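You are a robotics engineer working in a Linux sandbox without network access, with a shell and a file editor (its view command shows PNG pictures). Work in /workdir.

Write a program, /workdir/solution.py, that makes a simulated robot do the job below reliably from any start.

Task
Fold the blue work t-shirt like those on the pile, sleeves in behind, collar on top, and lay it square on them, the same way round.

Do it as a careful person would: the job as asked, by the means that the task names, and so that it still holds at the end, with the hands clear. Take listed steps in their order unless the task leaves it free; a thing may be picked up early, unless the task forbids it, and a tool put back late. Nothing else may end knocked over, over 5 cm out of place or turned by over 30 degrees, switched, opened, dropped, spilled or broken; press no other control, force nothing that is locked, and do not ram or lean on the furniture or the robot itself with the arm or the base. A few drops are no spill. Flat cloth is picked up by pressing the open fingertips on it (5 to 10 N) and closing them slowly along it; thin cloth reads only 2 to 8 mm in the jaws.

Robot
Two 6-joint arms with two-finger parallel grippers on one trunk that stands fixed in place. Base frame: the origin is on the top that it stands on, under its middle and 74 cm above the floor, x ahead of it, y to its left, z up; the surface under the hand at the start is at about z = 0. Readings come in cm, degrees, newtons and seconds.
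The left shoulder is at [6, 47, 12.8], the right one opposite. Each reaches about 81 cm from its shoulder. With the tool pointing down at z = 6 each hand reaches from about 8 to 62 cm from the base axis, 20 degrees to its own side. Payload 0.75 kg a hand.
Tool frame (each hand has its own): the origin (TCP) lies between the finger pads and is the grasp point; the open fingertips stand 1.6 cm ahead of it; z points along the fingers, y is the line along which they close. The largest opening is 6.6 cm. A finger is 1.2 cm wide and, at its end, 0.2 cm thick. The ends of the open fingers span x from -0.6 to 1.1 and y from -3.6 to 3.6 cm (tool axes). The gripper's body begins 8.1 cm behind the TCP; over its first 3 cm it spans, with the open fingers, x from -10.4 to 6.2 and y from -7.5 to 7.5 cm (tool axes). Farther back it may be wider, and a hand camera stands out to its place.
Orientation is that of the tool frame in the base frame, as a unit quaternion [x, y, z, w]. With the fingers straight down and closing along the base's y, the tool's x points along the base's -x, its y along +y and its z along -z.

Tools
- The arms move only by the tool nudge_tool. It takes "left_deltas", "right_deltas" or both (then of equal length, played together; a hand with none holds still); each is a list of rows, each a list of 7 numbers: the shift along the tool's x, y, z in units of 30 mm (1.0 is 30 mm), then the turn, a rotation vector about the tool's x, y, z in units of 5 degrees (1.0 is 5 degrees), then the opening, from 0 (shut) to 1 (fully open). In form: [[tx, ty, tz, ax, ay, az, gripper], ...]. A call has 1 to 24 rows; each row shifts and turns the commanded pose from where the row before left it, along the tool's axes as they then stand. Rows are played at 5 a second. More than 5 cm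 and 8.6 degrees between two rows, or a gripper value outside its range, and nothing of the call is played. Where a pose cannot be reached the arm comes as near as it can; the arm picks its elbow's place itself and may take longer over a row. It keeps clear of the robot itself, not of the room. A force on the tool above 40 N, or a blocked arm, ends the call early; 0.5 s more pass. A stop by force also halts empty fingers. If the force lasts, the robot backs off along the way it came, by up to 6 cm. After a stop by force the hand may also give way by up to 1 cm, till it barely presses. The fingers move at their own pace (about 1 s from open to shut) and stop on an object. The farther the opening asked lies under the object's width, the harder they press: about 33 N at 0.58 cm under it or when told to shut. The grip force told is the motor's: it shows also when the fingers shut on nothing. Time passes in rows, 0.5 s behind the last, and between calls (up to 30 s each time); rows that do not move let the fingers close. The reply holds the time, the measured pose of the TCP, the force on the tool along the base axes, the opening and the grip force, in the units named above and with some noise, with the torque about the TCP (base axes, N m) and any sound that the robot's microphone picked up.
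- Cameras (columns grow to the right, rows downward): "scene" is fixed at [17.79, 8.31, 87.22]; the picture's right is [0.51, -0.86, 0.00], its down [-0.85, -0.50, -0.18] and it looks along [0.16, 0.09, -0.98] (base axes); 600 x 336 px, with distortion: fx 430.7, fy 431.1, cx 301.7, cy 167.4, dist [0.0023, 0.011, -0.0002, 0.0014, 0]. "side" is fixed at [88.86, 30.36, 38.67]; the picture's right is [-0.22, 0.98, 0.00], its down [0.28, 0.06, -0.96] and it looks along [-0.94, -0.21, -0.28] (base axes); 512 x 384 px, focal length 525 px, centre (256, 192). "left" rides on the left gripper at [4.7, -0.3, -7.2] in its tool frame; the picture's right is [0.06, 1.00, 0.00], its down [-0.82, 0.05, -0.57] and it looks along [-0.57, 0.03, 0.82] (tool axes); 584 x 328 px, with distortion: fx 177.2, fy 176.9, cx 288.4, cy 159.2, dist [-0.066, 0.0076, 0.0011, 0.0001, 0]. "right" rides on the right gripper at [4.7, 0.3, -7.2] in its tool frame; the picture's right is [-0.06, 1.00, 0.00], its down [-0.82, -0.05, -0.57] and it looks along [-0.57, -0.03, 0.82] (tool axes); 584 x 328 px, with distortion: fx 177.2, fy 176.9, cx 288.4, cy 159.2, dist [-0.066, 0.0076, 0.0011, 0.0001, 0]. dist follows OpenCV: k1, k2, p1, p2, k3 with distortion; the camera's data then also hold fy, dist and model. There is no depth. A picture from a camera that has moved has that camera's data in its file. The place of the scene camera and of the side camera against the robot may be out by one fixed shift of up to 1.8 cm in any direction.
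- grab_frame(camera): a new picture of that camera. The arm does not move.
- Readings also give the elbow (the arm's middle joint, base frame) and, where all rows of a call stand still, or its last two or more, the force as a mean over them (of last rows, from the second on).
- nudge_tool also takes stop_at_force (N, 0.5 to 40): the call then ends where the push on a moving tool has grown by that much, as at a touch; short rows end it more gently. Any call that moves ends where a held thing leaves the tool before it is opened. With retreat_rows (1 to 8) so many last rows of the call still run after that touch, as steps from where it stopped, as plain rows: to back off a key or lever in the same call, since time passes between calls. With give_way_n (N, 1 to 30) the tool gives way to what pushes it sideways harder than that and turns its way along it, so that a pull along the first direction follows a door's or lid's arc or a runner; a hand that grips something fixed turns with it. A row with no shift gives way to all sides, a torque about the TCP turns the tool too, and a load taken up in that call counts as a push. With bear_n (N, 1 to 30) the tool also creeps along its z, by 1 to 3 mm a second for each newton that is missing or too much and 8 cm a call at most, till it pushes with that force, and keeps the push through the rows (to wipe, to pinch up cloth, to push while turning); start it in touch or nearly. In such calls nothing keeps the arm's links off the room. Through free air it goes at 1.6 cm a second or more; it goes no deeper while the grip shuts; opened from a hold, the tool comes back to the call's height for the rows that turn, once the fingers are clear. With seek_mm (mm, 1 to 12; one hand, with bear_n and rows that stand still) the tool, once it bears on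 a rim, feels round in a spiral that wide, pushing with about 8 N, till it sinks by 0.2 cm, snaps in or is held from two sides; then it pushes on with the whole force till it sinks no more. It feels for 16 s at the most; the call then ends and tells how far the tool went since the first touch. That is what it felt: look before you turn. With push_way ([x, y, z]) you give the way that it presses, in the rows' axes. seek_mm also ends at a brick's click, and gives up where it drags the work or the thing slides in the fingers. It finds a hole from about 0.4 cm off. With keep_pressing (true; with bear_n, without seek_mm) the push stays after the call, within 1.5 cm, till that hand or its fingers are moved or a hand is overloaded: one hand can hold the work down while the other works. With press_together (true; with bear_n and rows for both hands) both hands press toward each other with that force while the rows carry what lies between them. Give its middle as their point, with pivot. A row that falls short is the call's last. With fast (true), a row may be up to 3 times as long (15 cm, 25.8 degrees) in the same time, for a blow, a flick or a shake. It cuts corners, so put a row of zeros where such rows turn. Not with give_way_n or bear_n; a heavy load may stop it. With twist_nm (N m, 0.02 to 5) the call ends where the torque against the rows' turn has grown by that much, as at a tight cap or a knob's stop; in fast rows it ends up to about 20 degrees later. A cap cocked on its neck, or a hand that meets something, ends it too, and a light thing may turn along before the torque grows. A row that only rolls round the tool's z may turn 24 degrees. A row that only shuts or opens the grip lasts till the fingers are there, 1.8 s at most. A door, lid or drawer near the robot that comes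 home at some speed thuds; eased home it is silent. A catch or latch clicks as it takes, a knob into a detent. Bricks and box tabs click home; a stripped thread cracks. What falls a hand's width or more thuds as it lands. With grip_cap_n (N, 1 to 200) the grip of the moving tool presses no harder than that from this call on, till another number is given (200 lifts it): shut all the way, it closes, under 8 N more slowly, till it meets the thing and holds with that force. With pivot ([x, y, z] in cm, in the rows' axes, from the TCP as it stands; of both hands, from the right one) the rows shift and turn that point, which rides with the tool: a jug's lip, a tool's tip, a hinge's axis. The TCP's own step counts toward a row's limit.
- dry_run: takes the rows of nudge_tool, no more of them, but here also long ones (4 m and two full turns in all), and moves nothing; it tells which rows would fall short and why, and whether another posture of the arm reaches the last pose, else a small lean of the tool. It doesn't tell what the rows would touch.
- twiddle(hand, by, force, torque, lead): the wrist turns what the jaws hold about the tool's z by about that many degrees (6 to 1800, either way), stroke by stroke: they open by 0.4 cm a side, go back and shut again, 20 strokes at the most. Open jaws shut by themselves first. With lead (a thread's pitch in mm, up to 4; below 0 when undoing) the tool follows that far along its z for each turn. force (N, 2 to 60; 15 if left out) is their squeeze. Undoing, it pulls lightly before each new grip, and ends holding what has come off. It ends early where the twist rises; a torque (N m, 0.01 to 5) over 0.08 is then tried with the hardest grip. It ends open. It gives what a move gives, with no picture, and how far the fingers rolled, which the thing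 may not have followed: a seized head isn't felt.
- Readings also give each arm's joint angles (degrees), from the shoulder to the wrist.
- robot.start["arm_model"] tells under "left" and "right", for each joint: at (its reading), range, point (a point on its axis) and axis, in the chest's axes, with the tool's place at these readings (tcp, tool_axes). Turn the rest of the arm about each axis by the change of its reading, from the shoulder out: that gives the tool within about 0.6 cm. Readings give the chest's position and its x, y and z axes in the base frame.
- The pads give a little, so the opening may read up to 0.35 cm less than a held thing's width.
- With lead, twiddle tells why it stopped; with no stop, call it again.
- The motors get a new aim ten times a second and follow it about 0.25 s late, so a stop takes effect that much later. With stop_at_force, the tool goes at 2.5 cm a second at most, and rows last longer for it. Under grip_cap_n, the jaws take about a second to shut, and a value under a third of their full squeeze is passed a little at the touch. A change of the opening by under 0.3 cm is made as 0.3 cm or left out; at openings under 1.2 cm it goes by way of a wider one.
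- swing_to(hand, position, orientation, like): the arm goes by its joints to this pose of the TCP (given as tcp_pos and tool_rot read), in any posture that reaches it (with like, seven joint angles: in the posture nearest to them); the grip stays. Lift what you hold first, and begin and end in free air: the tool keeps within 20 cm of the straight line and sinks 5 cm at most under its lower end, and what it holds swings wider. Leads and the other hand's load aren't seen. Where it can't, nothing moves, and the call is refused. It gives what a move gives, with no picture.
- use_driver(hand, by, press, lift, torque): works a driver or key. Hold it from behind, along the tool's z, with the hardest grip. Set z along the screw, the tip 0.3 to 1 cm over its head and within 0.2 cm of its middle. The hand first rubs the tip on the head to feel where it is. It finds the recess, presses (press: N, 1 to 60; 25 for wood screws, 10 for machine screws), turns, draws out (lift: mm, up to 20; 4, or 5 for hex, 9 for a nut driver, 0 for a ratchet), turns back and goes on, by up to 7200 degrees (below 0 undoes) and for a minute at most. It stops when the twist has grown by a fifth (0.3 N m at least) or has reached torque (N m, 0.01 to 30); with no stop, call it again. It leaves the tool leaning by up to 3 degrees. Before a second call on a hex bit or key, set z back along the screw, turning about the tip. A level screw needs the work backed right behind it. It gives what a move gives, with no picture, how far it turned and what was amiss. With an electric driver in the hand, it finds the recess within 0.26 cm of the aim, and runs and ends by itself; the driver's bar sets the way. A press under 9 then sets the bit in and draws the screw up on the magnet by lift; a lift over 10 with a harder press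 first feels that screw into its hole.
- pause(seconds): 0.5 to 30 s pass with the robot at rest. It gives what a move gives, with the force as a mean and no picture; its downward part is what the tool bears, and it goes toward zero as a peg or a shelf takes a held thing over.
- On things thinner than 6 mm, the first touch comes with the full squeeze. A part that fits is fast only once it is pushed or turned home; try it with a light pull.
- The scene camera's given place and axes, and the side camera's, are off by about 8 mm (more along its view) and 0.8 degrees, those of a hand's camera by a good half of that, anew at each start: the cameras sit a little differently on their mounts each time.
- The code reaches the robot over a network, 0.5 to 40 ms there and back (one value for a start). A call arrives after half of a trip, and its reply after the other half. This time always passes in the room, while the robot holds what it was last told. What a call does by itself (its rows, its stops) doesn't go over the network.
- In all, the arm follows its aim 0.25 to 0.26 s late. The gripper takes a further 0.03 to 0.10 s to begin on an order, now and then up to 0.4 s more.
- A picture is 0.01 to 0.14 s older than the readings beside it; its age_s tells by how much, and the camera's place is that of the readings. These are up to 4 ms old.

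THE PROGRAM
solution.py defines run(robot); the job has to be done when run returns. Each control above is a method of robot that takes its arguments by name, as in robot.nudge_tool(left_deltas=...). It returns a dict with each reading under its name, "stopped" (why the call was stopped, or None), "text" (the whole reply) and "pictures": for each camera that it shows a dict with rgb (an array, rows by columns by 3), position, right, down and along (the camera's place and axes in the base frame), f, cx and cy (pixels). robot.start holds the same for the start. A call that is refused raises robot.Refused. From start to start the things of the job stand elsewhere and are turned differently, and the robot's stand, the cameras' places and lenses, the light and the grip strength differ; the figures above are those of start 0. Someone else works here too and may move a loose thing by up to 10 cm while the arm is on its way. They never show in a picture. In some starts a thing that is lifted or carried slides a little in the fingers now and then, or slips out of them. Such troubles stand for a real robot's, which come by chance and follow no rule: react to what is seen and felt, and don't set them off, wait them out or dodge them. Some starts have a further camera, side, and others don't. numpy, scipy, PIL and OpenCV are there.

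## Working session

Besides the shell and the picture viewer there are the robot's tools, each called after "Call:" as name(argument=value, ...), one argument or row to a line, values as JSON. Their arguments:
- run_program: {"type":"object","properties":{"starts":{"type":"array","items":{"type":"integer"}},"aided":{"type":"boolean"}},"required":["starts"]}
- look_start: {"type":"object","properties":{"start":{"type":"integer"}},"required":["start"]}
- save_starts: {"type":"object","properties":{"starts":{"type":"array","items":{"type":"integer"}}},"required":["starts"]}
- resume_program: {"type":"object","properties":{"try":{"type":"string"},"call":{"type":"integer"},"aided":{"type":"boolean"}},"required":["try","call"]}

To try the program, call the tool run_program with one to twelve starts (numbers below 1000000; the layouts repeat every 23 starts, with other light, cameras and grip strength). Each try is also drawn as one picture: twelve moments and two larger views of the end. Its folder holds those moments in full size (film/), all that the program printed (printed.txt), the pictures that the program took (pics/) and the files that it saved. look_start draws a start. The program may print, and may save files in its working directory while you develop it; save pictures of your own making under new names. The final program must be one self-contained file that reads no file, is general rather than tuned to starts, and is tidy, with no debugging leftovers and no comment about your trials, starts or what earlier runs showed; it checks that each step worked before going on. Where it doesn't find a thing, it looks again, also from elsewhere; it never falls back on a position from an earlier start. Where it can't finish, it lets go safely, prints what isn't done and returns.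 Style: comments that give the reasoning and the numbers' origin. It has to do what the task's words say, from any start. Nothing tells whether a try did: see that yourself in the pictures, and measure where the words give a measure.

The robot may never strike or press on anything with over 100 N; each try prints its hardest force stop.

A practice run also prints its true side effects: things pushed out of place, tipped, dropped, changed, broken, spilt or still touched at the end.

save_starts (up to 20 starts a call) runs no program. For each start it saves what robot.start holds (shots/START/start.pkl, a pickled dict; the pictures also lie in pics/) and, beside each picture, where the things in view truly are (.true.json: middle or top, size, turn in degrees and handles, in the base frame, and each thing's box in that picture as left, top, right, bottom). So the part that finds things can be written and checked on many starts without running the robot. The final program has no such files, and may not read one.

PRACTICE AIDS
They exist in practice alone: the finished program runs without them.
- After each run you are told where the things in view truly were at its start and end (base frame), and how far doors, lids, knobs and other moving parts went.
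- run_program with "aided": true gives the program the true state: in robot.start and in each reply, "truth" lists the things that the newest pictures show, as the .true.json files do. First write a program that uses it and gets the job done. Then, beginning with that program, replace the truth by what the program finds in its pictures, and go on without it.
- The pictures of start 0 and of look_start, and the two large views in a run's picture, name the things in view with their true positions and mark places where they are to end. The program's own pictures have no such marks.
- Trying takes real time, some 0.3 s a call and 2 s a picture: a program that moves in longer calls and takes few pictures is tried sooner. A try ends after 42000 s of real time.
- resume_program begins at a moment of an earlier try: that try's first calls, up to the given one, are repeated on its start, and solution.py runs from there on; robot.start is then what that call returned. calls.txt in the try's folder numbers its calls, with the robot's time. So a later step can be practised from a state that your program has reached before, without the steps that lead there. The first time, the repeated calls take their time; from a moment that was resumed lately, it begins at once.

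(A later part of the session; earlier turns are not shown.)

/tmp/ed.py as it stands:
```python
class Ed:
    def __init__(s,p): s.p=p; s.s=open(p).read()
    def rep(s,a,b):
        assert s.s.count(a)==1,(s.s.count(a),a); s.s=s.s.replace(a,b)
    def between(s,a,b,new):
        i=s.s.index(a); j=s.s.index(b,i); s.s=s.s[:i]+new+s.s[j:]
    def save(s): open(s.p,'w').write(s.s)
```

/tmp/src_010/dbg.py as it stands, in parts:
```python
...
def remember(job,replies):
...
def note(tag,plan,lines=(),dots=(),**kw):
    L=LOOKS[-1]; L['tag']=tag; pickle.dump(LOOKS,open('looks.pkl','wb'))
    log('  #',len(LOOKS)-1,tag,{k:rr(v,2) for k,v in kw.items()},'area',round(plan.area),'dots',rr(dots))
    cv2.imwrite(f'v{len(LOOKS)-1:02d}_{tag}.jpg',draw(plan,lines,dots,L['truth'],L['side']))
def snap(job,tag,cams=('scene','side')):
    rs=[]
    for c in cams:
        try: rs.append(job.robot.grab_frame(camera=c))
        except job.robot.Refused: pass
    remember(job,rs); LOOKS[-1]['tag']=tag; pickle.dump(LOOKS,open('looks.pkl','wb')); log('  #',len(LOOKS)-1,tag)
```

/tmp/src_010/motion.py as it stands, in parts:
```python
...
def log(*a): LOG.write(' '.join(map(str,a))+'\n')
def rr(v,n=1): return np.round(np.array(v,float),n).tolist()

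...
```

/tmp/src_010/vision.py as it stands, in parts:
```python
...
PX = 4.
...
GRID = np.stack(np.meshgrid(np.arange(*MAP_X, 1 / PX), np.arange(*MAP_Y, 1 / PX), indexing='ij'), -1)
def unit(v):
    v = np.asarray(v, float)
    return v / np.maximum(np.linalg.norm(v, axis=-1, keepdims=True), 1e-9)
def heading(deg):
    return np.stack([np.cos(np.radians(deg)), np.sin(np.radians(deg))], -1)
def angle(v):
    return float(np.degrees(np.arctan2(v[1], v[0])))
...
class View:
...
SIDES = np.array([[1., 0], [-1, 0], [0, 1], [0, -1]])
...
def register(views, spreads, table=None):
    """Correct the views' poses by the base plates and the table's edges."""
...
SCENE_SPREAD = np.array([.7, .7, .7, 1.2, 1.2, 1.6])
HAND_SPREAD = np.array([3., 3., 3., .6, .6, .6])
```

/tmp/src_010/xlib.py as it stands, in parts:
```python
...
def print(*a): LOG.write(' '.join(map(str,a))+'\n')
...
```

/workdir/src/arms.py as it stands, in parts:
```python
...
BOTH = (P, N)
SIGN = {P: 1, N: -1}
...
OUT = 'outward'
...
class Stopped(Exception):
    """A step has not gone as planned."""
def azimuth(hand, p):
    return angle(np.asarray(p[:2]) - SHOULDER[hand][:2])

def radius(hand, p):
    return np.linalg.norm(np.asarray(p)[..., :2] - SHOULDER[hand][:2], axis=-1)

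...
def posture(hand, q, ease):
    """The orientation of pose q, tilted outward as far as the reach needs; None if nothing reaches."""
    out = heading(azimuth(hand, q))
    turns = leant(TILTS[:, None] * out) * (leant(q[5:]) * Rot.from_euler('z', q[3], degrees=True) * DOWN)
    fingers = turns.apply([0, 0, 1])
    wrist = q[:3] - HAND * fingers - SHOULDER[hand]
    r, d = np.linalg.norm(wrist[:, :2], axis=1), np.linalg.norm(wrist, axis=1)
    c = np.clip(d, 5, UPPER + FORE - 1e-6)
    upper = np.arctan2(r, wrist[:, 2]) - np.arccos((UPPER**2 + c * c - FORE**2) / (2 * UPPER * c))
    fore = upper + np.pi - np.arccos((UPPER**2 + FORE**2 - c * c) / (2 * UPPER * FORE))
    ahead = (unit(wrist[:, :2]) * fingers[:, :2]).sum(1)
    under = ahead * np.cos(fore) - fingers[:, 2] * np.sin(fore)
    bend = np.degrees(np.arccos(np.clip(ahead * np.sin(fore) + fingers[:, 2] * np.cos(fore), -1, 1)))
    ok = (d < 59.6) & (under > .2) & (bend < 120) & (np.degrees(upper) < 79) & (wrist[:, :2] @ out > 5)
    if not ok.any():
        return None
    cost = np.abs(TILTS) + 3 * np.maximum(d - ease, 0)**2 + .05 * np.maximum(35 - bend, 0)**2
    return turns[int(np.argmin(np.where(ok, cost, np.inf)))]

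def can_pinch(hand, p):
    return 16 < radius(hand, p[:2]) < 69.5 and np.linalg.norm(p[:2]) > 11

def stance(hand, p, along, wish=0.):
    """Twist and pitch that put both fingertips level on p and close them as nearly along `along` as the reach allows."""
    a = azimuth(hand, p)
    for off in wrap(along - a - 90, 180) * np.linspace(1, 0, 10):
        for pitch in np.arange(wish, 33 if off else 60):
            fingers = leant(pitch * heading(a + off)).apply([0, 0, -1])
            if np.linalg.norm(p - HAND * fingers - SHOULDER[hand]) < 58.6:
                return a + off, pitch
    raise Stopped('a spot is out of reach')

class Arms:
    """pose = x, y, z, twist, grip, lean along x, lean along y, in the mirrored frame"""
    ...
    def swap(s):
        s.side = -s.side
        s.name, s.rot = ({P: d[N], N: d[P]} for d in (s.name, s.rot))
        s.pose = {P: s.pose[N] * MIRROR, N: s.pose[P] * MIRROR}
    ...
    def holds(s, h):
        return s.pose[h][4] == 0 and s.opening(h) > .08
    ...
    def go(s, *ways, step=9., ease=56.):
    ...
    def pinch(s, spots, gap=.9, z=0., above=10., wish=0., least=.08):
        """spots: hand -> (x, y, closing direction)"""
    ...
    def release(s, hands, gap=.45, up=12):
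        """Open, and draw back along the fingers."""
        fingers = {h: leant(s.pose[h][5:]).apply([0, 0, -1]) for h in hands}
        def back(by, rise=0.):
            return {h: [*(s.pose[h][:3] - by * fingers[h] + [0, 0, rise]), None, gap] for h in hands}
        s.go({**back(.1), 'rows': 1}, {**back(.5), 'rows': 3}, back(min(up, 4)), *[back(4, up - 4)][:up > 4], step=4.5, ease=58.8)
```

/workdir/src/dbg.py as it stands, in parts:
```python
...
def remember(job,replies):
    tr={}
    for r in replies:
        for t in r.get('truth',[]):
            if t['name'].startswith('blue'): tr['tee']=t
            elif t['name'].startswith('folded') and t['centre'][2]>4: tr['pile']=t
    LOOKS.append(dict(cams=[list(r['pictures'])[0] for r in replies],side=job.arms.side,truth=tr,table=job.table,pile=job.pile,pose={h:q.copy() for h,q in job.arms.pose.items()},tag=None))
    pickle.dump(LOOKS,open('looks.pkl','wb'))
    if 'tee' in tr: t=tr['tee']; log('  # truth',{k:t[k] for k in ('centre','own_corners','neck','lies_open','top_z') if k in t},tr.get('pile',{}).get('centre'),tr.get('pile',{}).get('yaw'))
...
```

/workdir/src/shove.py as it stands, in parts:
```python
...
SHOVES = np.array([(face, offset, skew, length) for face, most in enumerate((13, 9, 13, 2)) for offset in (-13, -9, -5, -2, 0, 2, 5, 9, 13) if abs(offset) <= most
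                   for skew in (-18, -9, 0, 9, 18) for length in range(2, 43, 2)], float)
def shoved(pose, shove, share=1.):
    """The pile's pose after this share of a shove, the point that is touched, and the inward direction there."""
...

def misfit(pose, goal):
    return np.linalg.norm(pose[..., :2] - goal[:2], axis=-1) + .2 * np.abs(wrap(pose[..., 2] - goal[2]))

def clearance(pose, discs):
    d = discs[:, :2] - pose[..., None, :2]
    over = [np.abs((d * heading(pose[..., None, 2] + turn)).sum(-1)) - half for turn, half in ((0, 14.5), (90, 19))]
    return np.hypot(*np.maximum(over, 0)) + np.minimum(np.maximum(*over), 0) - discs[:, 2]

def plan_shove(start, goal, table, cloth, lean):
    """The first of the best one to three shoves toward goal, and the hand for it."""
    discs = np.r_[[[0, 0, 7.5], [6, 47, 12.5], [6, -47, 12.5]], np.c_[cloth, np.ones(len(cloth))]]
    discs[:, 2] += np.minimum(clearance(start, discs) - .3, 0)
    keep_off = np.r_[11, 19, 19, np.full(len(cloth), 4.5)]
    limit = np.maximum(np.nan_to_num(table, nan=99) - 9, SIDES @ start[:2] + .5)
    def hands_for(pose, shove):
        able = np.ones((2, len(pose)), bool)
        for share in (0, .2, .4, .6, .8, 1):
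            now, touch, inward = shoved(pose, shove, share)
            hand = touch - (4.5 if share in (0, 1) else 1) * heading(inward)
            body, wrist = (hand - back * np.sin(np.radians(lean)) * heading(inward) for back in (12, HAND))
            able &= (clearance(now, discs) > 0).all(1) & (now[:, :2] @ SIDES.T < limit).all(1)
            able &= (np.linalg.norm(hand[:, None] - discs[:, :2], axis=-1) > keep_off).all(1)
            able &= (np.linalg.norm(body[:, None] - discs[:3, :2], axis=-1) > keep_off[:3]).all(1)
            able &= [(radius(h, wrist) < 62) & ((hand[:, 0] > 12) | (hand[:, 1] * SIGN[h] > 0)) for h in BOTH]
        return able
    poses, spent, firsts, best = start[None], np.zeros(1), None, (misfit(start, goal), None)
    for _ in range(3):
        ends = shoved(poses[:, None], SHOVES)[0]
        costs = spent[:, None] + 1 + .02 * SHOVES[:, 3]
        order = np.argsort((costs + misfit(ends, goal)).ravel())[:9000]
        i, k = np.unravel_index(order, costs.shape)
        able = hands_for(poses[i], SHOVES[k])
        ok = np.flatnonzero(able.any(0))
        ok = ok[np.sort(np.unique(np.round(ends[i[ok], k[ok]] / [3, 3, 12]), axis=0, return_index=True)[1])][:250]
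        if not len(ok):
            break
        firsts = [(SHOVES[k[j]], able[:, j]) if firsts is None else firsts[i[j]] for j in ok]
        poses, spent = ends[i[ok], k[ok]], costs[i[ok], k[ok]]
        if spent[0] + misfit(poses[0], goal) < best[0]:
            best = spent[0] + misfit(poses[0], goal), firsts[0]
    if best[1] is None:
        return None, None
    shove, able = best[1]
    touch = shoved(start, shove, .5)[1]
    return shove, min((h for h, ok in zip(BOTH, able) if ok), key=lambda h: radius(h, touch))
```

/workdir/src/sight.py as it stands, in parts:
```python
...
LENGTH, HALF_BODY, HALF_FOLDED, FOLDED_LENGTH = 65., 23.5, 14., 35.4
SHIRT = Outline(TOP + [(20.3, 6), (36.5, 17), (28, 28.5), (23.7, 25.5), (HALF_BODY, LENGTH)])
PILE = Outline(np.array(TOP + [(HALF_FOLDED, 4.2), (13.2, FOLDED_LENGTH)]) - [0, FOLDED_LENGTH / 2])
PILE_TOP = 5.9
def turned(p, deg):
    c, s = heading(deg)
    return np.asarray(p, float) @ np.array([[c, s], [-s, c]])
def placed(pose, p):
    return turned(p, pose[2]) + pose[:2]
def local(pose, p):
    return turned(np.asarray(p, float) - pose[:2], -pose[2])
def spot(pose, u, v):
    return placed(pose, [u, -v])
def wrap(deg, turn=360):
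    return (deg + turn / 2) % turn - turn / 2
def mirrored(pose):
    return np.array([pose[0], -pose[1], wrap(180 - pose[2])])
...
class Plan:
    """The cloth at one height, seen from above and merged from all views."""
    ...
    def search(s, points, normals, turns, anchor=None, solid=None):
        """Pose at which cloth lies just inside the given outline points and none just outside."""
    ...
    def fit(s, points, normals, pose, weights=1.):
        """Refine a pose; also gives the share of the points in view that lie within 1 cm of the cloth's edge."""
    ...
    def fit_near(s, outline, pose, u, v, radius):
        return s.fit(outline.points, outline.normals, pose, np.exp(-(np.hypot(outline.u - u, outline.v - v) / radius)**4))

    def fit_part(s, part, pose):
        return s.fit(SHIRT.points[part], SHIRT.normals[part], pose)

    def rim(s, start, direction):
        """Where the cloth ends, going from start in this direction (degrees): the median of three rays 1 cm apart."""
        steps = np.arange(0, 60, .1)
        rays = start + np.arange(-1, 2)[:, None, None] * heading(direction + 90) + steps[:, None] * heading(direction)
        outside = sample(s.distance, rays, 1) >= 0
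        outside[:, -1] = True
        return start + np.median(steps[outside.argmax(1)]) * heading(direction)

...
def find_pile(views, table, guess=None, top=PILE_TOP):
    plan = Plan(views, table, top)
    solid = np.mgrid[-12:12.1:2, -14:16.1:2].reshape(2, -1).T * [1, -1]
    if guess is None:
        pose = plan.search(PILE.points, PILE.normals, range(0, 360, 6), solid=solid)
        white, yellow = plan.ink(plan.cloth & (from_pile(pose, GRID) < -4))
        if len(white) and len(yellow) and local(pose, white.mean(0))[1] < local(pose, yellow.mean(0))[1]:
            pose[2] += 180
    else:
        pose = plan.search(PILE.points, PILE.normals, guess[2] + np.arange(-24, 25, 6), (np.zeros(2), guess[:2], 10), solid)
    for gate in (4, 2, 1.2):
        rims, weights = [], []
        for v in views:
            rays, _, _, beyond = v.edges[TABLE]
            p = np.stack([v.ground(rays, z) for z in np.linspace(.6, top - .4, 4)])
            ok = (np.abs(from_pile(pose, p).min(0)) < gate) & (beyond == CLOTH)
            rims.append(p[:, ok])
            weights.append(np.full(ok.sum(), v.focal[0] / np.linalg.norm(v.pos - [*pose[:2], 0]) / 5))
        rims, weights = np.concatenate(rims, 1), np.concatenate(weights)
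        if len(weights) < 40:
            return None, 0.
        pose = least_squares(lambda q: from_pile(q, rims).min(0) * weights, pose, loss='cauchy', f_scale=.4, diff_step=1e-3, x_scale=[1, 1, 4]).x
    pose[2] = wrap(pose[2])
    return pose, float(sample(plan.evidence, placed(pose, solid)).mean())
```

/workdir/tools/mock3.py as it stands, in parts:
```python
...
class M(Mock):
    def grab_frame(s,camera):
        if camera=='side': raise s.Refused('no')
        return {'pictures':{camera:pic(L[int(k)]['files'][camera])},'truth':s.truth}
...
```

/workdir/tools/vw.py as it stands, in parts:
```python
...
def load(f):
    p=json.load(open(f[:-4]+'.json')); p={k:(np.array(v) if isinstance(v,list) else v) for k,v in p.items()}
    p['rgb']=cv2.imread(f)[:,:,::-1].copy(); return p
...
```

View /workdir/out/a.png

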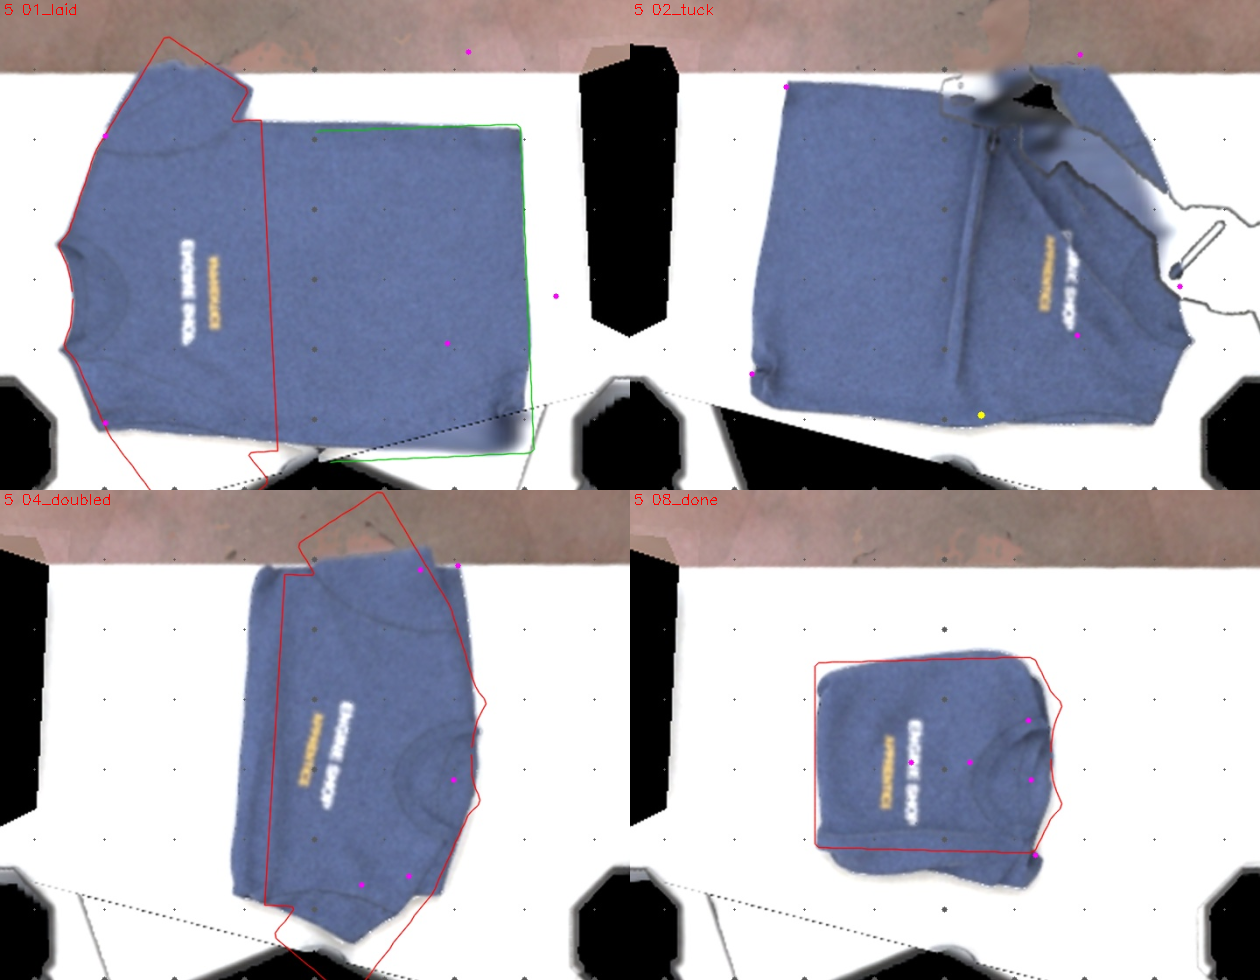

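```bash
cd /workdir; cp src/job.py old/job_before_B.py; rm -f src/xb.py src/xp.py src/xlib.py src/motion.py
python3 - <<'E'
import sys; sys.path.insert(0,'tools')
from ed import Ed
e=Ed('src/arms.py')
e.rep("""    under = ahead * np.cos(fore) - fingers[:, 2] * np.sin(fore)
""","""    aside = np.abs((unit(wrist[:, :2]) * fingers[:, 1::-1]) @ [1, -1])
    under = ahead * np.cos(fore) - fingers[:, 2] * np.sin(fore) + .5 * aside
""")
e.rep("""    for off in wrap(along - a - 90, 180) * np.linspace(1, 0, 10):""","""    shy = 40 * SIGN[hand] * (np.linalg.norm(p[:2]) < 16)
    for off in (shy + wrap(along - a - 90 - shy, 180)) * np.linspace(1, 0, 10):""")
e.rep("np.linalg.norm(p[:2]) > 11","np.linalg.norm(p[:2]) > 9.4")
e.save()
e=Ed('src/shove.py')
e.between("def misfit","def clearance",'''def misfit(pose, goal, slack):
    return np.linalg.norm(wrap(pose - goal) / slack, axis=-1)

''')
e.rep("def plan_shove(start, goal, table, cloth, lean):","def plan_shove(start, goal, slack, table, cloth, lean):")
e.rep("limit = np.maximum(np.nan_to_num(table, nan=99) - 9, SIDES @ start[:2] + .5)","limit = np.max([np.nan_to_num(table, nan=99) - 9, SIDES @ start[:2] + .5, SIDES @ goal[:2] + 2], 0)")
e.rep("(misfit(start, goal), None)","(misfit(start, goal, slack), None)")
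e.rep("spent[:, None] + 1 + .02 * SHOVES[:, 3]","spent[:, None] + .45 + .004 * SHOVES[:, 3]")
e.rep("misfit(ends, goal))","misfit(ends, goal, slack))")
e.s=e.s.replace("misfit(poses[0], goal)","misfit(poses[0], goal, slack)")
e.rep("/ 165 *","/ GYRATION *")
e.rep("FACES = ","GYRATION = 165.\nFACES = ")
e.save()
e=Ed('src/sight.py')
e.rep("np.arange(-24, 25, 6)","np.arange(-48, 49, 6)")
e.save()
E
cat > src/job.py <<'E'
from shove import *
import copy

LOOKOUT = {h: [30, 50 * SIGN[h], 40, -90 * SIGN[h], 1, 0, 0] for h in BOTH}
INK_V = 18.25
PACKET_LENGTH = 36.3
HEM_HALF = 28.7
SHOULDER_HOLD = 17.2, 7.1
DIAGONAL = 66.
CAP = 230  # DBG
U, V = SHIRT.u, SHIRT.v

def inward(plan, tip):
    near = GRID[plan.cloth & (np.linalg.norm(GRID - tip, axis=-1) < 4)]
    if not len(near):
        raise Stopped('no cloth where it should lie')
    return unit(near.mean(0) - tip)

def bluntness(plan, scale=3):
    return np.where(plan.cloth, cv2.GaussianBlur(plan.cloth.astype(np.float32), (0, 0), scale * PX), np.inf)

def tips(plan):
    """Tips of the cloth's outline, the sharpest first."""
    around, found = bluntness(plan), []
    around = np.where(around < .45, around - .7 * bluntness(plan, 10).clip(0, 1), np.inf)
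    while len(found) < 6 and around.min() < np.inf:
        found.append(GRID[np.unravel_index(around.argmin(), around.shape)])
        around[np.linalg.norm(GRID - found[-1], axis=-1) < 8] = np.inf
    return found

def hem_corners(plan):
    part = np.hypot(U - HALF_BODY, V - LENGTH) < 22
    points = SHIRT.points[part] - [HALF_BODY, -LENGTH]
    pose, share = plan.fit(points, SHIRT.normals[part], plan.search(points, SHIRT.normals[part], range(0, 360, 10)))
    log('  # corner', rr(pose), round(share, 2))  # DBG
    return [pose[:2]] if share > .9 else []

def at_tip(plan, tip, inset):
    into = inward(plan, tip)
    return (*(tip + inset * into), angle(into) + 90)

def edge_at(plan, pose, side, v):
    """u of the cloth's edge on one side."""
    return local(pose, plan.rim(spot(pose, 0, v), pose[2] + 90 - 90 * side))[0]

def find_print(plan, pose):
    """Middle of the white line of print near where it belongs, or None."""
    u, v = np.moveaxis(local(pose, GRID) * [1, -1], -1, 0)
    chest = plan.cloth & (plan.distance < -2) & (np.abs(u) < 15) & (np.abs(v - INK_V - 2) < 11)
    white, yellow = plan.ink(chest) if chest.any() else ([], [])
    log('  # ink', len(white) / PX**2, len(yellow) / PX**2)  # DBG
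    if min(len(white), len(yellow)) < 2 * PX**2:
        return None
    return placed(pose, np.percentile(local(pose, white), [4, 96], axis=0).mean(0))

def find_open(plan):
    """Pose of the hem of a shirt that lies open with its collar toward +y, and how well it fits."""
    part = (U > -12) & (U < 30)
    pose = plan.search(SHIRT.points[part], SHIRT.normals[part], range(-30, 31, 5), (np.zeros(2), np.array([31, 32]), 25))
    pose, whole = plan.fit_part(part, pose)
    hem, hem_share = plan.fit_part((U > -10) & (V > 40), pose)
    top, top_share = plan.fit_near(SHIRT, pose, 14, 4, 15)
    return hem, hem_share, top, top_share

class Job:
    def __init__(s, robot):
        s.robot, s.arms = robot, Arms(robot)
        s.table = s.pile = s.scene = None
        s.misses, s.avoid = 0, np.full(2, 999.)

    def mirror(s, views=()):
        s.arms.swap()
        for v in (s.scene, *views):
            v.mirror()
        s.table = s.table[[0, 1, 3, 2]]
        s.pile, s.home, s.avoid = mirrored(s.pile), mirrored(s.home), s.avoid * [1, -1]

    def face_pile(s):
        if s.home[1] < 0:
            s.mirror()

    def views(s, hands=BOTH):
        a = s.arms
        if any(np.abs(a.pose[h] - LOOKOUT[h]).max() > 1 for h in hands):
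            a.go({h: LOOKOUT[h] for h in hands}, step=13)
        cameras = ['scene'] + [a.name[h] for h in hands]
        replies = [s.robot.grab_frame(camera=c) for c in cameras]
        remember(s, replies)  # DBG
        views = [View(r['pictures'][c], a.side) for r, c in zip(replies, cameras)]
        if s.scene is None:
            s.table = register(views, np.array([SCENE_SPREAD] + [HAND_SPREAD] * len(hands)))
            s.scene = copy.copy(views[0])
        else:
            views[0].pos, views[0].axes = s.scene.pos, s.scene.axes
            if hands:
                register(views[1:], np.array([HAND_SPREAD] * len(hands)), s.table)
        return views

    def look(s, hands=BOTH, z=.4, hanging=False):
        return Plan(s.views(hands), s.table, z, s.pile, hanging)

    def survey(s):
        s.arms.go({h: [None, None, max(28, s.arms.pose[h][2])] for h in BOTH})
        views = s.views()
        s.pile, cover = find_pile(views, s.table)
        s.home = s.pile.copy()
        log('  # table', rr(s.table), 'pile', rr(s.pile), cover)  # DBG
        return views

    def far_edge(s):
        return np.nan_to_num(s.table[0], nan=70)

    def push_pile(s, shove, hand, lean):
        a = s.arms
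        _, touch, facing = shoved(s.pile, shove, .5)
        off = wrap(facing - azimuth(hand, touch))
        off -= 180 * np.sign(off) * (abs(off) + abs(facing - shoved(s.pile, shove)[2]) > 135)
        twist = azimuth(hand, touch) + off - facing
        def at(share, clear, z):
            _, touch, facing = shoved(s.pile, shove, share)
            return {hand: [*(touch - clear * heading(facing)), z, facing + twist, 1, *lean * heading(facing)]}
        a.go(at(0, 4.5, 21), at(0, 4.5, 11), {**at(0, 4.5, 2.3), 'step': 3}, ease=58.5)
        try:
            a.go(*[at(share, 1, 2.3) for share in np.linspace(0, 1, 2 + int(shove[3] / 1.8))], {'rows': 1}, step=4, ease=58.5)
        finally:
            back = a.pose[hand][:2] - 3.5 * heading(a.pose[hand][3] - twist)
            a.go({hand: [*back, 2.8]}, {hand: [*back, 22]}, {hand: LOOKOUT[hand]}, ease=58.5)

    def slide_pile(s, goal, slack, views, loaded=False):
        top, lean = PILE_TOP + 2 * loaded, 22 * loaded
        for _ in range(8):
            if misfit(s.pile, goal, slack) < 1:
                break
            cloth = GRID[::12, ::12][Plan(views, s.table, pile=s.pile, hanging=True).cloth[::12, ::12]]
            shove, hand = plan_shove(s.pile, goal, slack, s.table, cloth[:0] if loaded else cloth, lean)
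            if shove is None:
                break
            guess = shoved(s.pile, shove)[0]
            log('  # shove', rr(s.pile), rr(shove), hand, 'goal', rr(goal))  # DBG
            try:
                s.push_pile(shove, hand, lean)
            except Stopped as why:
                log('STOPPED push', why)  # DBG
                guess = shoved(s.pile, shove, .5)[0]
            views = s.views()
            seen, cover = find_pile(views, s.table, guess, top)
            s.pile = guess if seen is None else seen
            log('  # pile', rr(s.pile), 'wanted', rr(guess), round(cover, 2))  # DBG
        return views

    def make_room(s, views):
        if s.home[1] < 0:
            s.mirror(views)
        if s.pile[1] < 49:
            place = [39., min(54, np.nan_to_num(s.table[2], nan=99) - 12), 90 * np.sign(wrap(s.home[2]))]
            views = s.slide_pile(np.array(place), [5, 3.5, 12], views)
        return views

    def middle(s, margin=0.):
        return np.sign(s.pile[1]) * (min(0., abs(s.pile[1]) - 52) - margin)

    def pair(s, x, y, z, span):
        return {h: [np.broadcast_to(x, 2)[i], y + SIGN[h] * span / 2, z, None, 0, 0, 0] for i, h in enumerate(BOTH)}

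    def stretch(s, x, y, z, span, step, most):
        a = s.arms
        way = s.pair(x, y, z, span)
        a.go({h: [None, None, max(15, a.pose[h][2]), None, 0] for h in BOTH}, {h: way[h][:3] + [OUT, 0, 0, 0] for h in BOTH}, step=7)
        while True:
            reached = np.linalg.norm(a.at(P) - a.at(N))
            if span - reached > 2 or span >= most:
                log('  # span', round(reached, 1))  # DBG
                return reached
            span += step
            a.go(s.pair(x, y, z, span))

    def take_corner(s, views):
        a = s.arms
        plan = Plan(views, s.table, pile=s.pile, hanging=True)
        fresh = [tip for tip in tips(plan) if np.linalg.norm(tip - s.avoid) > 11]
        spots = [at_tip(plan, tip, 2.6) for tip in hem_corners(plan) + fresh]
        note('heap', plan, dots=[p[:2] for p in spots[:2]])  # DBG
        choices = [(p, min(BOTH, key=lambda h: radius(h, p[:2]))) for p in spots if p[0] < s.far_edge() - 2]
        choices = [(p, hand) for p, hand in choices if can_pinch(hand, p)]
        if not choices:
            raise Stopped('no corner of the shirt is in reach')
        place, hand = choices[s.misses % len(choices)]
        s.misses += 1
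        a.pinch({hand: place}, gap=.55, wish=20 * np.cos(np.radians(place[2] - 90 - azimuth(hand, place))), above=14)
        a.go({hand: [None, None, 25, None, 0]}, step=6)
        s.misses = 0
        if hand == P:
            s.mirror()

    def take_tail(s):
        a = s.arms
        a.go({N: [None, None, max(25, a.pose[N][2]), None, 0, 0, 0]}, {N: [28, -24, 77, OUT], P: LOOKOUT[P]}, step=8)
        for top, start in (75, -9), (61, 2), (47, 10):
            a.go({N: [27, start, top, OUT], 'step': 4}, {'rows': 3}, {N: [34, start - 31, top - 26, OUT]}, step=4.9)
            plan = s.look([P], hanging=True)
            cloth = GRID[plan.cloth]
            if len(cloth):
                place = at_tip(plan, cloth[(cloth @ [-.2, 1]).argmax()], 3.)
                note('tail', plan, dots=[place[:2]])  # DBG
                if can_pinch(P, place) and place[1] > start - 20:
                    a.pinch({P: place}, gap=.6)
                    return s.stretch(36, s.middle(5), 52, top - 21, 4.5, 76)
        raise Stopped('the tail is not to be seen')

    def find_shoulder(s):
        """With the diagonal trailed over the table; mirrors so that N has the hem's corner."""
        views, part, found = s.views([]), (U < 5) & (V < 34), []
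        for _ in range(2):
            plan = Plan(views, s.table, pile=s.pile)
            pose = plan.search(SHIRT.points[part], SHIRT.normals[part], range(25, 70, 5), (np.array([-HALF_BODY, -LENGTH]), s.arms.at(N)[:2], 12))
            pose, share = plan.fit_near(SHIRT, pose, -18, 6, 17)
            found.append((share, (*spot(pose, -SHOULDER_HOLD[0], SHOULDER_HOLD[1]), pose[2] + 20)))
            note('lobe' + str(len(found)), plan, [placed(pose, SHIRT.corners)], [found[-1][1][:2]], pose=pose, share=share)  # DBG
            s.mirror(views)
        share, place = max(found)
        if share < .85 or not can_pinch(P, place):
            return None
        if share > found[0][0]:
            s.mirror()
        return place

    def take_shoulder(s, span):
        a, y, far = s.arms, s.middle(6), min(s.far_edge() + 7, 67)
        for again in range(3):
            if again and ST % 2:
                a.go(s.pair(40, y, 54, span), step=7)
                a.go(*[s.pair(40 + dx, y, 54 - dz, span - 3) for dx, dz in [(6, 0), (-6, 8)] * 3], step=14)
            elif again:
                a.go(s.pair(62, y, 46, span), {'rows': 2}, s.pair(42, y, 24, span), s.pair(24, y, 12, span), step=4.9)
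            a.go(s.pair(22, y, 50, span), {'rows': 2}, *[s.pair(x, y, z, span) for x, z in ((40, 30), (56, 12), (far, 6))], step=4.9)
            place = s.find_shoulder()
            if place:
                a.release([P])
                a.pinch({P: place})
                return s.stretch(46, s.middle(), 54, 50, 4, 66)

    def lay(s, span):
        a, y, ends = s.arms, s.middle(), np.array([13.5, 10.5])
        a.go(s.pair(66, y, 52, span), {'rows': 2}, step=5)
        a.go(*[s.pair(ends + x, y, z, span) for x, z in ((39, 33), (19, 11), (5, 3), (0, 2.2))], step=4.9)
        a.release(BOTH)

    def lay_from_corner(s):
        a = s.arms
        for _ in range(5):
            s.cap()  # DBG
            span = s.take_tail()
            side = a.side
            span = s.take_shoulder(span) if span > DIAGONAL else None
            if span and 49 < span < 62:
                return s.lay(span - 1)
            a.release([N], up=4)
            s.mirror()
        raise Stopped('the corners are not found')

    def cap(s):  # DBG
        if s.arms.last['time'] > CAP: raise Stopped('dev cap')  # DBG

    def spread(s, views):
        a = s.arms
        for _ in range(6):
            found = []
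            for _ in range(2):
                plan = Plan(views, s.table, pile=s.pile)
                found.append((plan, *find_open(plan)))
                s.mirror(views)
            flipped = sum(found[1][2::2]) > sum(found[0][2::2])
            if flipped:
                s.mirror(views)
            plan, hem, hem_share, top, top_share = found[flipped]
            ink = find_print(plan, hem) if hem_share > .8 else None
            near = [edge_at(plan, hem, -1, v) for v in (37, 55)]
            if plan.area > 1500:  # DBG
                note('laid', plan, [placed(top, SHIRT.points[V < 30]), placed(hem, SHIRT.points[V > 35])], hem=hem, top=top, shares=[hem_share, top_share], ink=[] if ink is None else local(hem, ink), near=near)  # DBG
            if ink is not None and np.linalg.norm(ink - spot(hem, 0, INK_V - 1)) < 5 and max(near) < -19:
                return plan, hem
            s.cap()  # DBG
            far = {P: (*spot(top, *SHOULDER_HOLD), top[2] - 20), N: (*spot(hem, HALF_BODY - 2.2, LENGTH - 2.2), hem[2] + 45)}
            if min(hem_share, top_share) > .8 and all(can_pinch(h, p) and p[0] < s.far_edge() - 2 for h, p in far.items()):
                a.pinch(far)
                s.lay(s.stretch(46, s.middle(), 54, 50, 4, 66) - 1)
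            else:
                s.take_corner(views)
                s.lay_from_corner()
            views = s.views()
        raise Stopped('the shirt does not lie flat yet')

    def rod(s, stretch):
        """Poses for both hands that carry what they hold as on a rod; and the rod's present middle and direction."""
        a = s.arms
        between, twist = a.pose[P][:2] - a.pose[N][:2], {h: a.pose[h][3] for h in BOTH}
        half, held = (np.linalg.norm(between) + stretch) / 2, angle(between)
        def line(middle, z, turn, toe=0., lean=0.):
            return {h: [*(middle + SIGN[h] * half * heading(turn)), z, twist[h] + wrap(turn - held), 0,
                        *(lean * heading(turn - 90) - SIGN[h] * toe * heading(turn))] for h in BOTH}
        return line, a.pose[N][:2] + between / 2, held

    def double(s, plan, hem):
        a, v = s.arms, LENGTH - HEM_HALF
        near, far = (spot(hem, edge_at(plan, hem, side, v) - 1.7 * side, v) for side in (-1, 1))
        across = heading(hem[2])
        near += across * max(0, 9.5 - near[0])
        far -= across * max(0, far[0] - s.far_edge() + 2)
        note('tuck', plan, dots=[near, far])  # DBG
        if s.home[1] < 0:
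            s.mirror()
            near, far, hem = near * [1, -1], far * [1, -1], mirrored(hem)
        if not (can_pinch(P, near) and can_pinch(N, far)):
            raise Stopped('the side seams are out of reach')
        a.pinch({P: (*near, hem[2] + 90), N: (*far, hem[2] + 90)})
        line, middle, held = s.rod(.4)
        collar_up = heading(hem[2] + 90)[1] > 0
        start, end = np.array([[30.4, -27.5], [33.6, 9.2]])[::-1 if collar_up else 1]
        turn = angle(start - end) - 90
        rod = 180 + wrap(turn, 180)
        swing = [line(middle + (start - middle) * k, 40, held + wrap(rod - held) * k) for k in np.linspace(0, 1, 7)]
        a.go(line(middle, 10, held), *swing, {'rows': 3}, step=4.5, ease=58.5)
        snap(s, 'hang', ('scene',))  # DBG
        a.go(*[line(start + (end - start) * k, z, rod) for k, z in ((.64, 15), (.9, 5.5), (1, 3))], {'rows': 1}, step=4, ease=58.5)
        a.release(BOTH)
        return np.r_[start, turn]

    def see_doubled(s, guess):
        """Pose of the doubled shirt's neck, and its length."""
        plan = s.look(z=.7)
        ends = [plan.rim(spot(guess, u, 22), guess[2] - 90) for u in (-12, 12)]
        pose = np.r_[guess[:2], angle(ends[1] - ends[0])]
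        ink = find_print(plan, pose)
        if ink is None:
            note('doubled', plan)  # DBG
            raise Stopped('the chest is not on top')
        pose[:2] = ink - turned([0, -INK_V], pose[2])
        top, share = plan.fit_part((np.abs(U) < 16) & (V < 7), pose)
        length = -local(pose, np.mean(ends, 0))[1]
        sides = np.array([[edge_at(plan, pose, side, v) for v in (10, 20, length - 4)] for side in (-1, 1)])
        note('doubled', plan, [placed(pose, SHIRT.points[V < 30])], pose=pose, top=local(pose, top[:2]), turn=wrap(top[2] - pose[2]), share=share, length=length, left=sides[0], right=sides[1])  # DBG
        if abs(length - PACKET_LENGTH) > 5:
            raise Stopped('the cross fold is out of place')
        return plan, pose, length

    def side_line(s, pose, length):
        near = -np.sign(heading(pose[2])[0])
        return dict(zip(BOTH, sorted((spot(pose, near * 15, v) for v in (11, length - 2.2)), key=lambda p: -p[1])))

    def draw_aside(s, pose, length):
        a = s.arms
        hold = spot(pose, 0, 11 if heading(pose[2] + 90)[1] < 0 else length - 3)
        shift = np.array([36 - spot(pose, 0, 18)[0], -9.5 - s.side_line(pose, length)[P][1]])
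        a.pinch({N: (*hold, pose[2])})
        a.go({N: [*hold, 3]}, {N: [*(hold + shift), 3]}, {N: [None, None, 2.2]}, step=3, ease=58.8)
        a.release([N])
        return pose + [*shift, 0]

    def fetch_pile(s, plan, pose, length):
        end = max(spot(pose, u, v)[1] for u, v in ((-7, 0), (7, 0), (-15, length), (15, length)))
        goal = np.array([37.5, end + 3.5 + 18.4, 180 * (abs(wrap(pose[2])) > 90)])
        views = s.slide_pile(goal, [3.5, 2.5, 10], plan.views)
        if misfit(s.pile, goal, [3.5, 2.5, 10]) > 2:
            raise Stopped('the pile does not come beside the shirt')
        return views

    def fold_sides(s, views, pose, length):
        a = s.arms
        ink = find_print(Plan(views, s.table, .7, s.pile), pose)
        if ink is not None:
            pose = np.r_[ink - turned([0, -INK_V], pose[2]), pose[2]]
        goal = np.r_[spot(s.pile, 0, (PACKET_LENGTH - length - FOLDED_LENGTH) / 2), s.pile[2]]
        plan = Plan(views, s.table, PILE_TOP); ink = find_print(plan, goal); note('ready', plan, [placed(s.pile, PILE.points)], list(s.side_line(pose, length).values()), pose=pose, pile=s.pile, ink=[] if ink is None else local(s.pile, ink))  # DBG
        a.pinch({h: (*p, pose[2]) for h, p in s.side_line(pose, length).items()}, gap=.95, z=.1, wish=8, least=.26)
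        s.lay_on_pile(pose, goal)

    def lay_on_pile(s, pose, goal):
        a = s.arms
        line, middle, held = s.rod(.8)
        turn, v = held + wrap(goal[2] - pose[2]), -local(pose, middle)[1]
        def over(w, z, lean=0.):
            return line(spot(goal, 0, v) + w * heading(turn - 90), PILE_TOP + z, turn, 8, lean)
        out = heading(held - 90)
        a.go(line(middle, 10, held, 8), line(middle + 9 * out, 40, held, 8), line(middle + 10 * out, 56, held, 8), over(-9, 51), {'rows': 4}, step=4.5, ease=58.5)
        snap(s, 'above')  # DBG
        a.go(over(12, 31), {'rows': 1}, step=3.5, ease=58.5)
        snap(s, 'reverse')  # DBG
        a.go(over(2, 22, 10), over(-3, 11, 35), over(-8.5, 5, 50), over(-12.4, 2.8, 50), {'rows': 1}, step=3.5, ease=58.5)
        snap(s, 'down')  # DBG
        a.release(BOTH)

    def inspect(s):
        views = s.views()
        plan = Plan(views, s.table, PILE_TOP + 1.5)
        neck = np.r_[spot(s.pile, 0, -FOLDED_LENGTH / 2), s.pile[2]]
        ink = find_print(Plan(views, s.table, PILE_TOP + 2.5), neck)
        note('done', plan, [placed(s.pile, PILE.points)], pile=s.pile, ink=[] if ink is None else local(s.pile, ink))  # DBG
        snap(s, 'end', ('side',))  # DBG
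        return views

    def recover(s):
        a = s.arms
        keep = [h for h in BOTH if a.holds(h)][-1:]
        for h in BOTH:
            if h not in keep and a.pose[h][4] < 1:
                a.release([h], up=max(0, 16 - a.pose[h][2]))
        for h in keep:
            y = -14 * np.sign(s.pile[1])
            a.go({h: [None, None, max(25, a.pose[h][2]), None, 0, 0, 0]}, {h: [28, 10 * SIGN[h], 66, OUT]}, {h: [32, y, 48, OUT]}, {h: [30, y, 12, OUT]}, step=6)
            a.release(keep)

    def fold(s, plan, hem):
        _, pose, length = s.see_doubled(s.double(plan, hem))
        plan, pose, length = s.see_doubled(s.draw_aside(pose, length))
        s.fold_sides(s.fetch_pile(plan, pose, length), pose, length)
        return s.inspect()

def run(robot):
    job = Job(robot)
    views = job.survey()
    for _ in range(8):
        try:
            views = job.fold(*job.spread(job.make_room(views)))
            break
        except Stopped as why:
            log('STOPPED', why)  # DBG
            if 'dev cap' in str(why) or robot_time(job) > CAP: return  # DBG
            try:
                job.recover()
            except Stopped as why:
                log('STOPPED in recover', why)  # DBG
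            views = job.views()
    else:
        print('Not done')
        return  # DBG
    views = job.slide_pile(job.home, [3, 3, 15], views, loaded=True)
    job.inspect()  # DBG
E
cat >> src/dbg.py <<'E'
def robot_time(job): return job.arms.last['time']
E
cat > tools/tsh.py <<'E'
import sys,os,json,time; sys.path[:0]=['/workdir/src']; os.makedirs('/tmp/mock_start1',exist_ok=True); os.chdir('/tmp/mock_start1')
from shove import *
rng=np.random.default_rng(0)
def move(p,goal,slack,cloth,lean,table):
    out=[]
    for _ in range(7):
        if misfit(p,goal,slack)<1: break
        sh,h=plan_shove(p,goal,slack,table,cloth,lean)
        if sh is None: out.append('none'); break
        p=shoved(p,sh+[0,rng.normal(0,.4),rng.normal(0,2),rng.normal(0,.6)])[0]; out.append(h+str(int(sh[0]))+':'+str(int(sh[3])))
    return p,' '.join(out)+f' ={misfit(p,goal,slack):.1f}'
t0=time.time()
for st in range(0,23,int(sys.argv[1])):
    T=json.load(open(f'/workdir/shots/{st}/pics/000_scene.true.json'))['things']
    try: pl=[t for t in T if t['name'].startswith('folded')][0]; tee=[t for t in T if t['name'].startswith('blue')][0]
    except IndexError: continue
    B=st in(2,3,12,14,18,19); y=pl['yaw']%180
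    home=np.array([*pl['centre'][:2],y-180*B]); cl=np.array(tee['corners'])[:,:2]
    if home[1]<0: home=mirrored(home); cl=cl*[1,-1]
    table=np.array([73,5,np.nan,np.nan]) if B else np.array([59.5,np.nan,66,np.nan])
    p,a=(home,'') if home[1]>49 else move(home,np.array([39,54,90*np.sign(home[2])]),[5,3.5,12],cl,0,table)
    line=f'{st} {np.round(home)} heap{np.round(cl.mean(0))} park[{a}]'
    for c,yy in((180,15),(0,23)):
        cloth=np.array([[x,yy-22.5] for x in range(12,62,6)])
        q,b=move(p,np.array([37.5,yy,c]),[3.5,2.5,10],cloth,0,table); q,d=move(q,home,[3,3,15],np.zeros((0,2)),22,table); line+=f' in{c}[{b}] home[{d}]'
    print(line,flush=True)
print(time.time()-t0)
E
python3 tools/tsh.py 1
```

```text
0 [37. 61. 93.] heap[43.  8.] park[] in180[P2:36 P1:14 =0.4] home[N3:18 P3:22 P2:2 P0:10 =0.6] in0[P2:22 P2:8 P2:14 =0.3] home[P2:6 P0:20 P0:18 P0:10 =0.3]
1 [33. 24. 82.] heap[ 36. -15.] park[P0:28 P1:4 =0.5] in180[P2:16 P1:26 P0:2 P2:4 =0.2] home[P1:16 N0:22 P0:4 =0.3] in0[P2:12 P2:22 =0.7] home[P2:18 N0:10 P0:6 =0.6]
2 [ 30.  15. -74.] heap[ 19. -22.] park[P1:12 P2:34 =0.6] in180[P0:28 P0:18 P2:18 =0.4] home[P2:8 P0:20 N2:16 =0.6] in0[P0:20 P3:14 P3:6 =0.3] home[P3:24 N2:18 =0.4]
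3 [ 31.  23. -79.] heap[ 21. -15.] park[P1:30 P2:14 =0.7] in180[P0:30 P0:2 P1:8 =0.4] home[P0:12 N2:12 =0.5] in0[P0:16 P3:20 =0.4] home[P1:12 P3:16 =0.5]
4 [37. 54. 95.] heap[42.  7.] park[] in180[P2:24 P1:20 P1:2 =0.3] home[N3:6 P3:22 P0:4 P0:8 =0.4] in0[P2:12 P2:24 =1.0] home[P2:10 P0:16 P0:24 =0.3]
5 [31. 20. 78.] heap[ 42. -20.] park[P0:10 P0:20 P0:8 =0.4] in180[P2:20 P1:18 P1:6 =0.5] home[P1:16 N3:2 N0:24 =0.5] in0[P2:12 P2:24 =1.0] home[P0:6 P2:14 =0.4]
7 [ 36.  34. 102.] heap[ 37. -13.] park[P0:12 P0:8 =0.3] in180[P2:20 P1:28 P2:4 P0:4 =0.3] home[N3:16 P0:4 none =1.4] in0[P2:12 P2:26 P0:6 =0.5] home[P3:12 N1:4 P0:18 none =1.3]
8 [29. 16. 82.] heap[ 31. -20.] park[P0:18 P0:18 P0:8 =0.3] in180[P2:20 P1:26 =0.5] home[P1:8 N0:12 =0.7] in0[P2:10 P2:26 =0.5] home[P2:16 N0:4 =0.1]
9 [30. 21. 73.] heap[ 38. -11.] park[P0:28 P0:8 =0.3] in180[P2:20 P1:26 =0.4] home[P1:12 N0:18 =0.8] in0[P2:12 P2:22 P3:4 =0.4] home[P0:8 P2:16 =0.6]
10 [36. 28. 88.] heap[ 41. -16.] park[P0:26 =0.5] in180[P2:26 P1:20 =0.5] home[P2:12 P2:6 N0:26 =0.8] in0[P2:12 P2:24 =0.2] home[P2:16 P0:20 =0.5]
11 [29. 18. 85.] heap[ 40. -11.] park[P3:14 P0:36 =0.3] in180[P2:20 P1:18 P1:8 =0.4] home[P1:14 N0:20 =0.9] in0[P2:22 P0:12 P2:24 =0.2] home[P2:16 N0:6 =0.5]
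12 [ 27.  14. -88.] heap[ 24. -25.] park[P2:16 P2:30 =0.6] in180[P0:36 P1:8 P0:2 =0.4] home[P1:4 P0:14 N2:10 =0.4] in0[P0:22 P3:20 =0.9] home[P3:24 N2:12 =0.5]
13 [ 35.  22. 102.] heap[ 42. -14.] park[P0:14 P0:20 =0.4] in180[P2:20 P1:22 P1:6 =0.2] home[P1:10 N0:18 =0.6] in0[P2:12 P2:20 P3:6 =0.1] home[P2:14 P0:24 P2:16 =0.4]
14 [ 29.  18. -87.] heap[ 20. -22.] park[P1:20 P2:12 P2:18 =0.4] in180[P0:12 P0:28 P1:4 =0.4] home[P0:12 N2:10 =0.4] in0[P0:18 P3:18 =0.4] home[P3:16 N2:14 =0.1]
15 [31. 17. 99.] heap[ 38. -22.] park[P3:12 P0:34 P1:4 =0.4] in180[P2:16 P1:4 P1:24 =1.0] home[P1:12 N0:14 =0.6] in0[P2:10 P2:8 P2:20 =0.2] home[P0:6 P2:18 N0:8 =0.6]
16 [36. 63. 89.] heap[37. 17.] park[] in180[P2:42 P1:12 P1:2 =0.3] home[N3:14 P3:22 P0:20 =0.8] in0[P2:22 P2:22 =0.9] home[N0:10 P0:32 P0:6 P0:2 =0.6]
17 [32. 24. 98.] heap[ 42. -12.] park[P2:10 P0:16 P0:26 P0:2 =0.5] in180[P2:18 P2:8 P1:22 =0.3] home[P1:10 N0:20 P2:2 N0:2 =0.2] in0[P2:14 P2:28 P0:4 =0.5] home[P2:14 N0:10 =0.3]
18 [ 25.  22. -86.] heap[ 22. -23.] park[P1:20 P2:32 =1.0] in180[P0:32 P1:10 =0.9] home[N3:6 P0:24 N2:16 =0.3] in0[P0:22 P3:20 P0:2 P2:4 =0.1] home[P1:18 P3:32 N2:8 =0.5]
19 [ 28.  18. -88.] heap[ 21. -19.] park[P1:10 P2:34 =0.3] in180[P0:42 P2:10 =0.9] home[P0:10 N2:6 =0.5] in0[P0:18 P3:24 none =1.0] home[P3:20 N2:20 =0.3]
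20 [ 31.  24. 102.] heap[ 34. -15.] park[P3:8 P0:28 =0.8] in180[P2:30 P1:16 =0.6] home[P1:6 N0:18 =0.5] in0[P2:14 P2:24 =0.1] home[P2:18 P0:14 =0.6]
21 [36. 63. 97.] heap[32. 12.] park[] in180[P2:24 P1:28 P2:8 =0.4] home[N3:6 P3:36 P0:8 =0.4] in0[P2:24 P2:22 P0:4 =0.2] home[P2:10 P0:8 P0:12 P0:18 P0:10 =0.7]
22 [34. 20. 77.] heap[ 36. -15.] park[P0:14 P0:20 =0.4] in180[P2:14 P1:28 =0.9] home[P1:8 P1:6 N0:22 =0.1] in0[P2:20 P2:16 P0:4 =0.1] home[P2:18 P0:12 =0.2]
99.68806385993958
```

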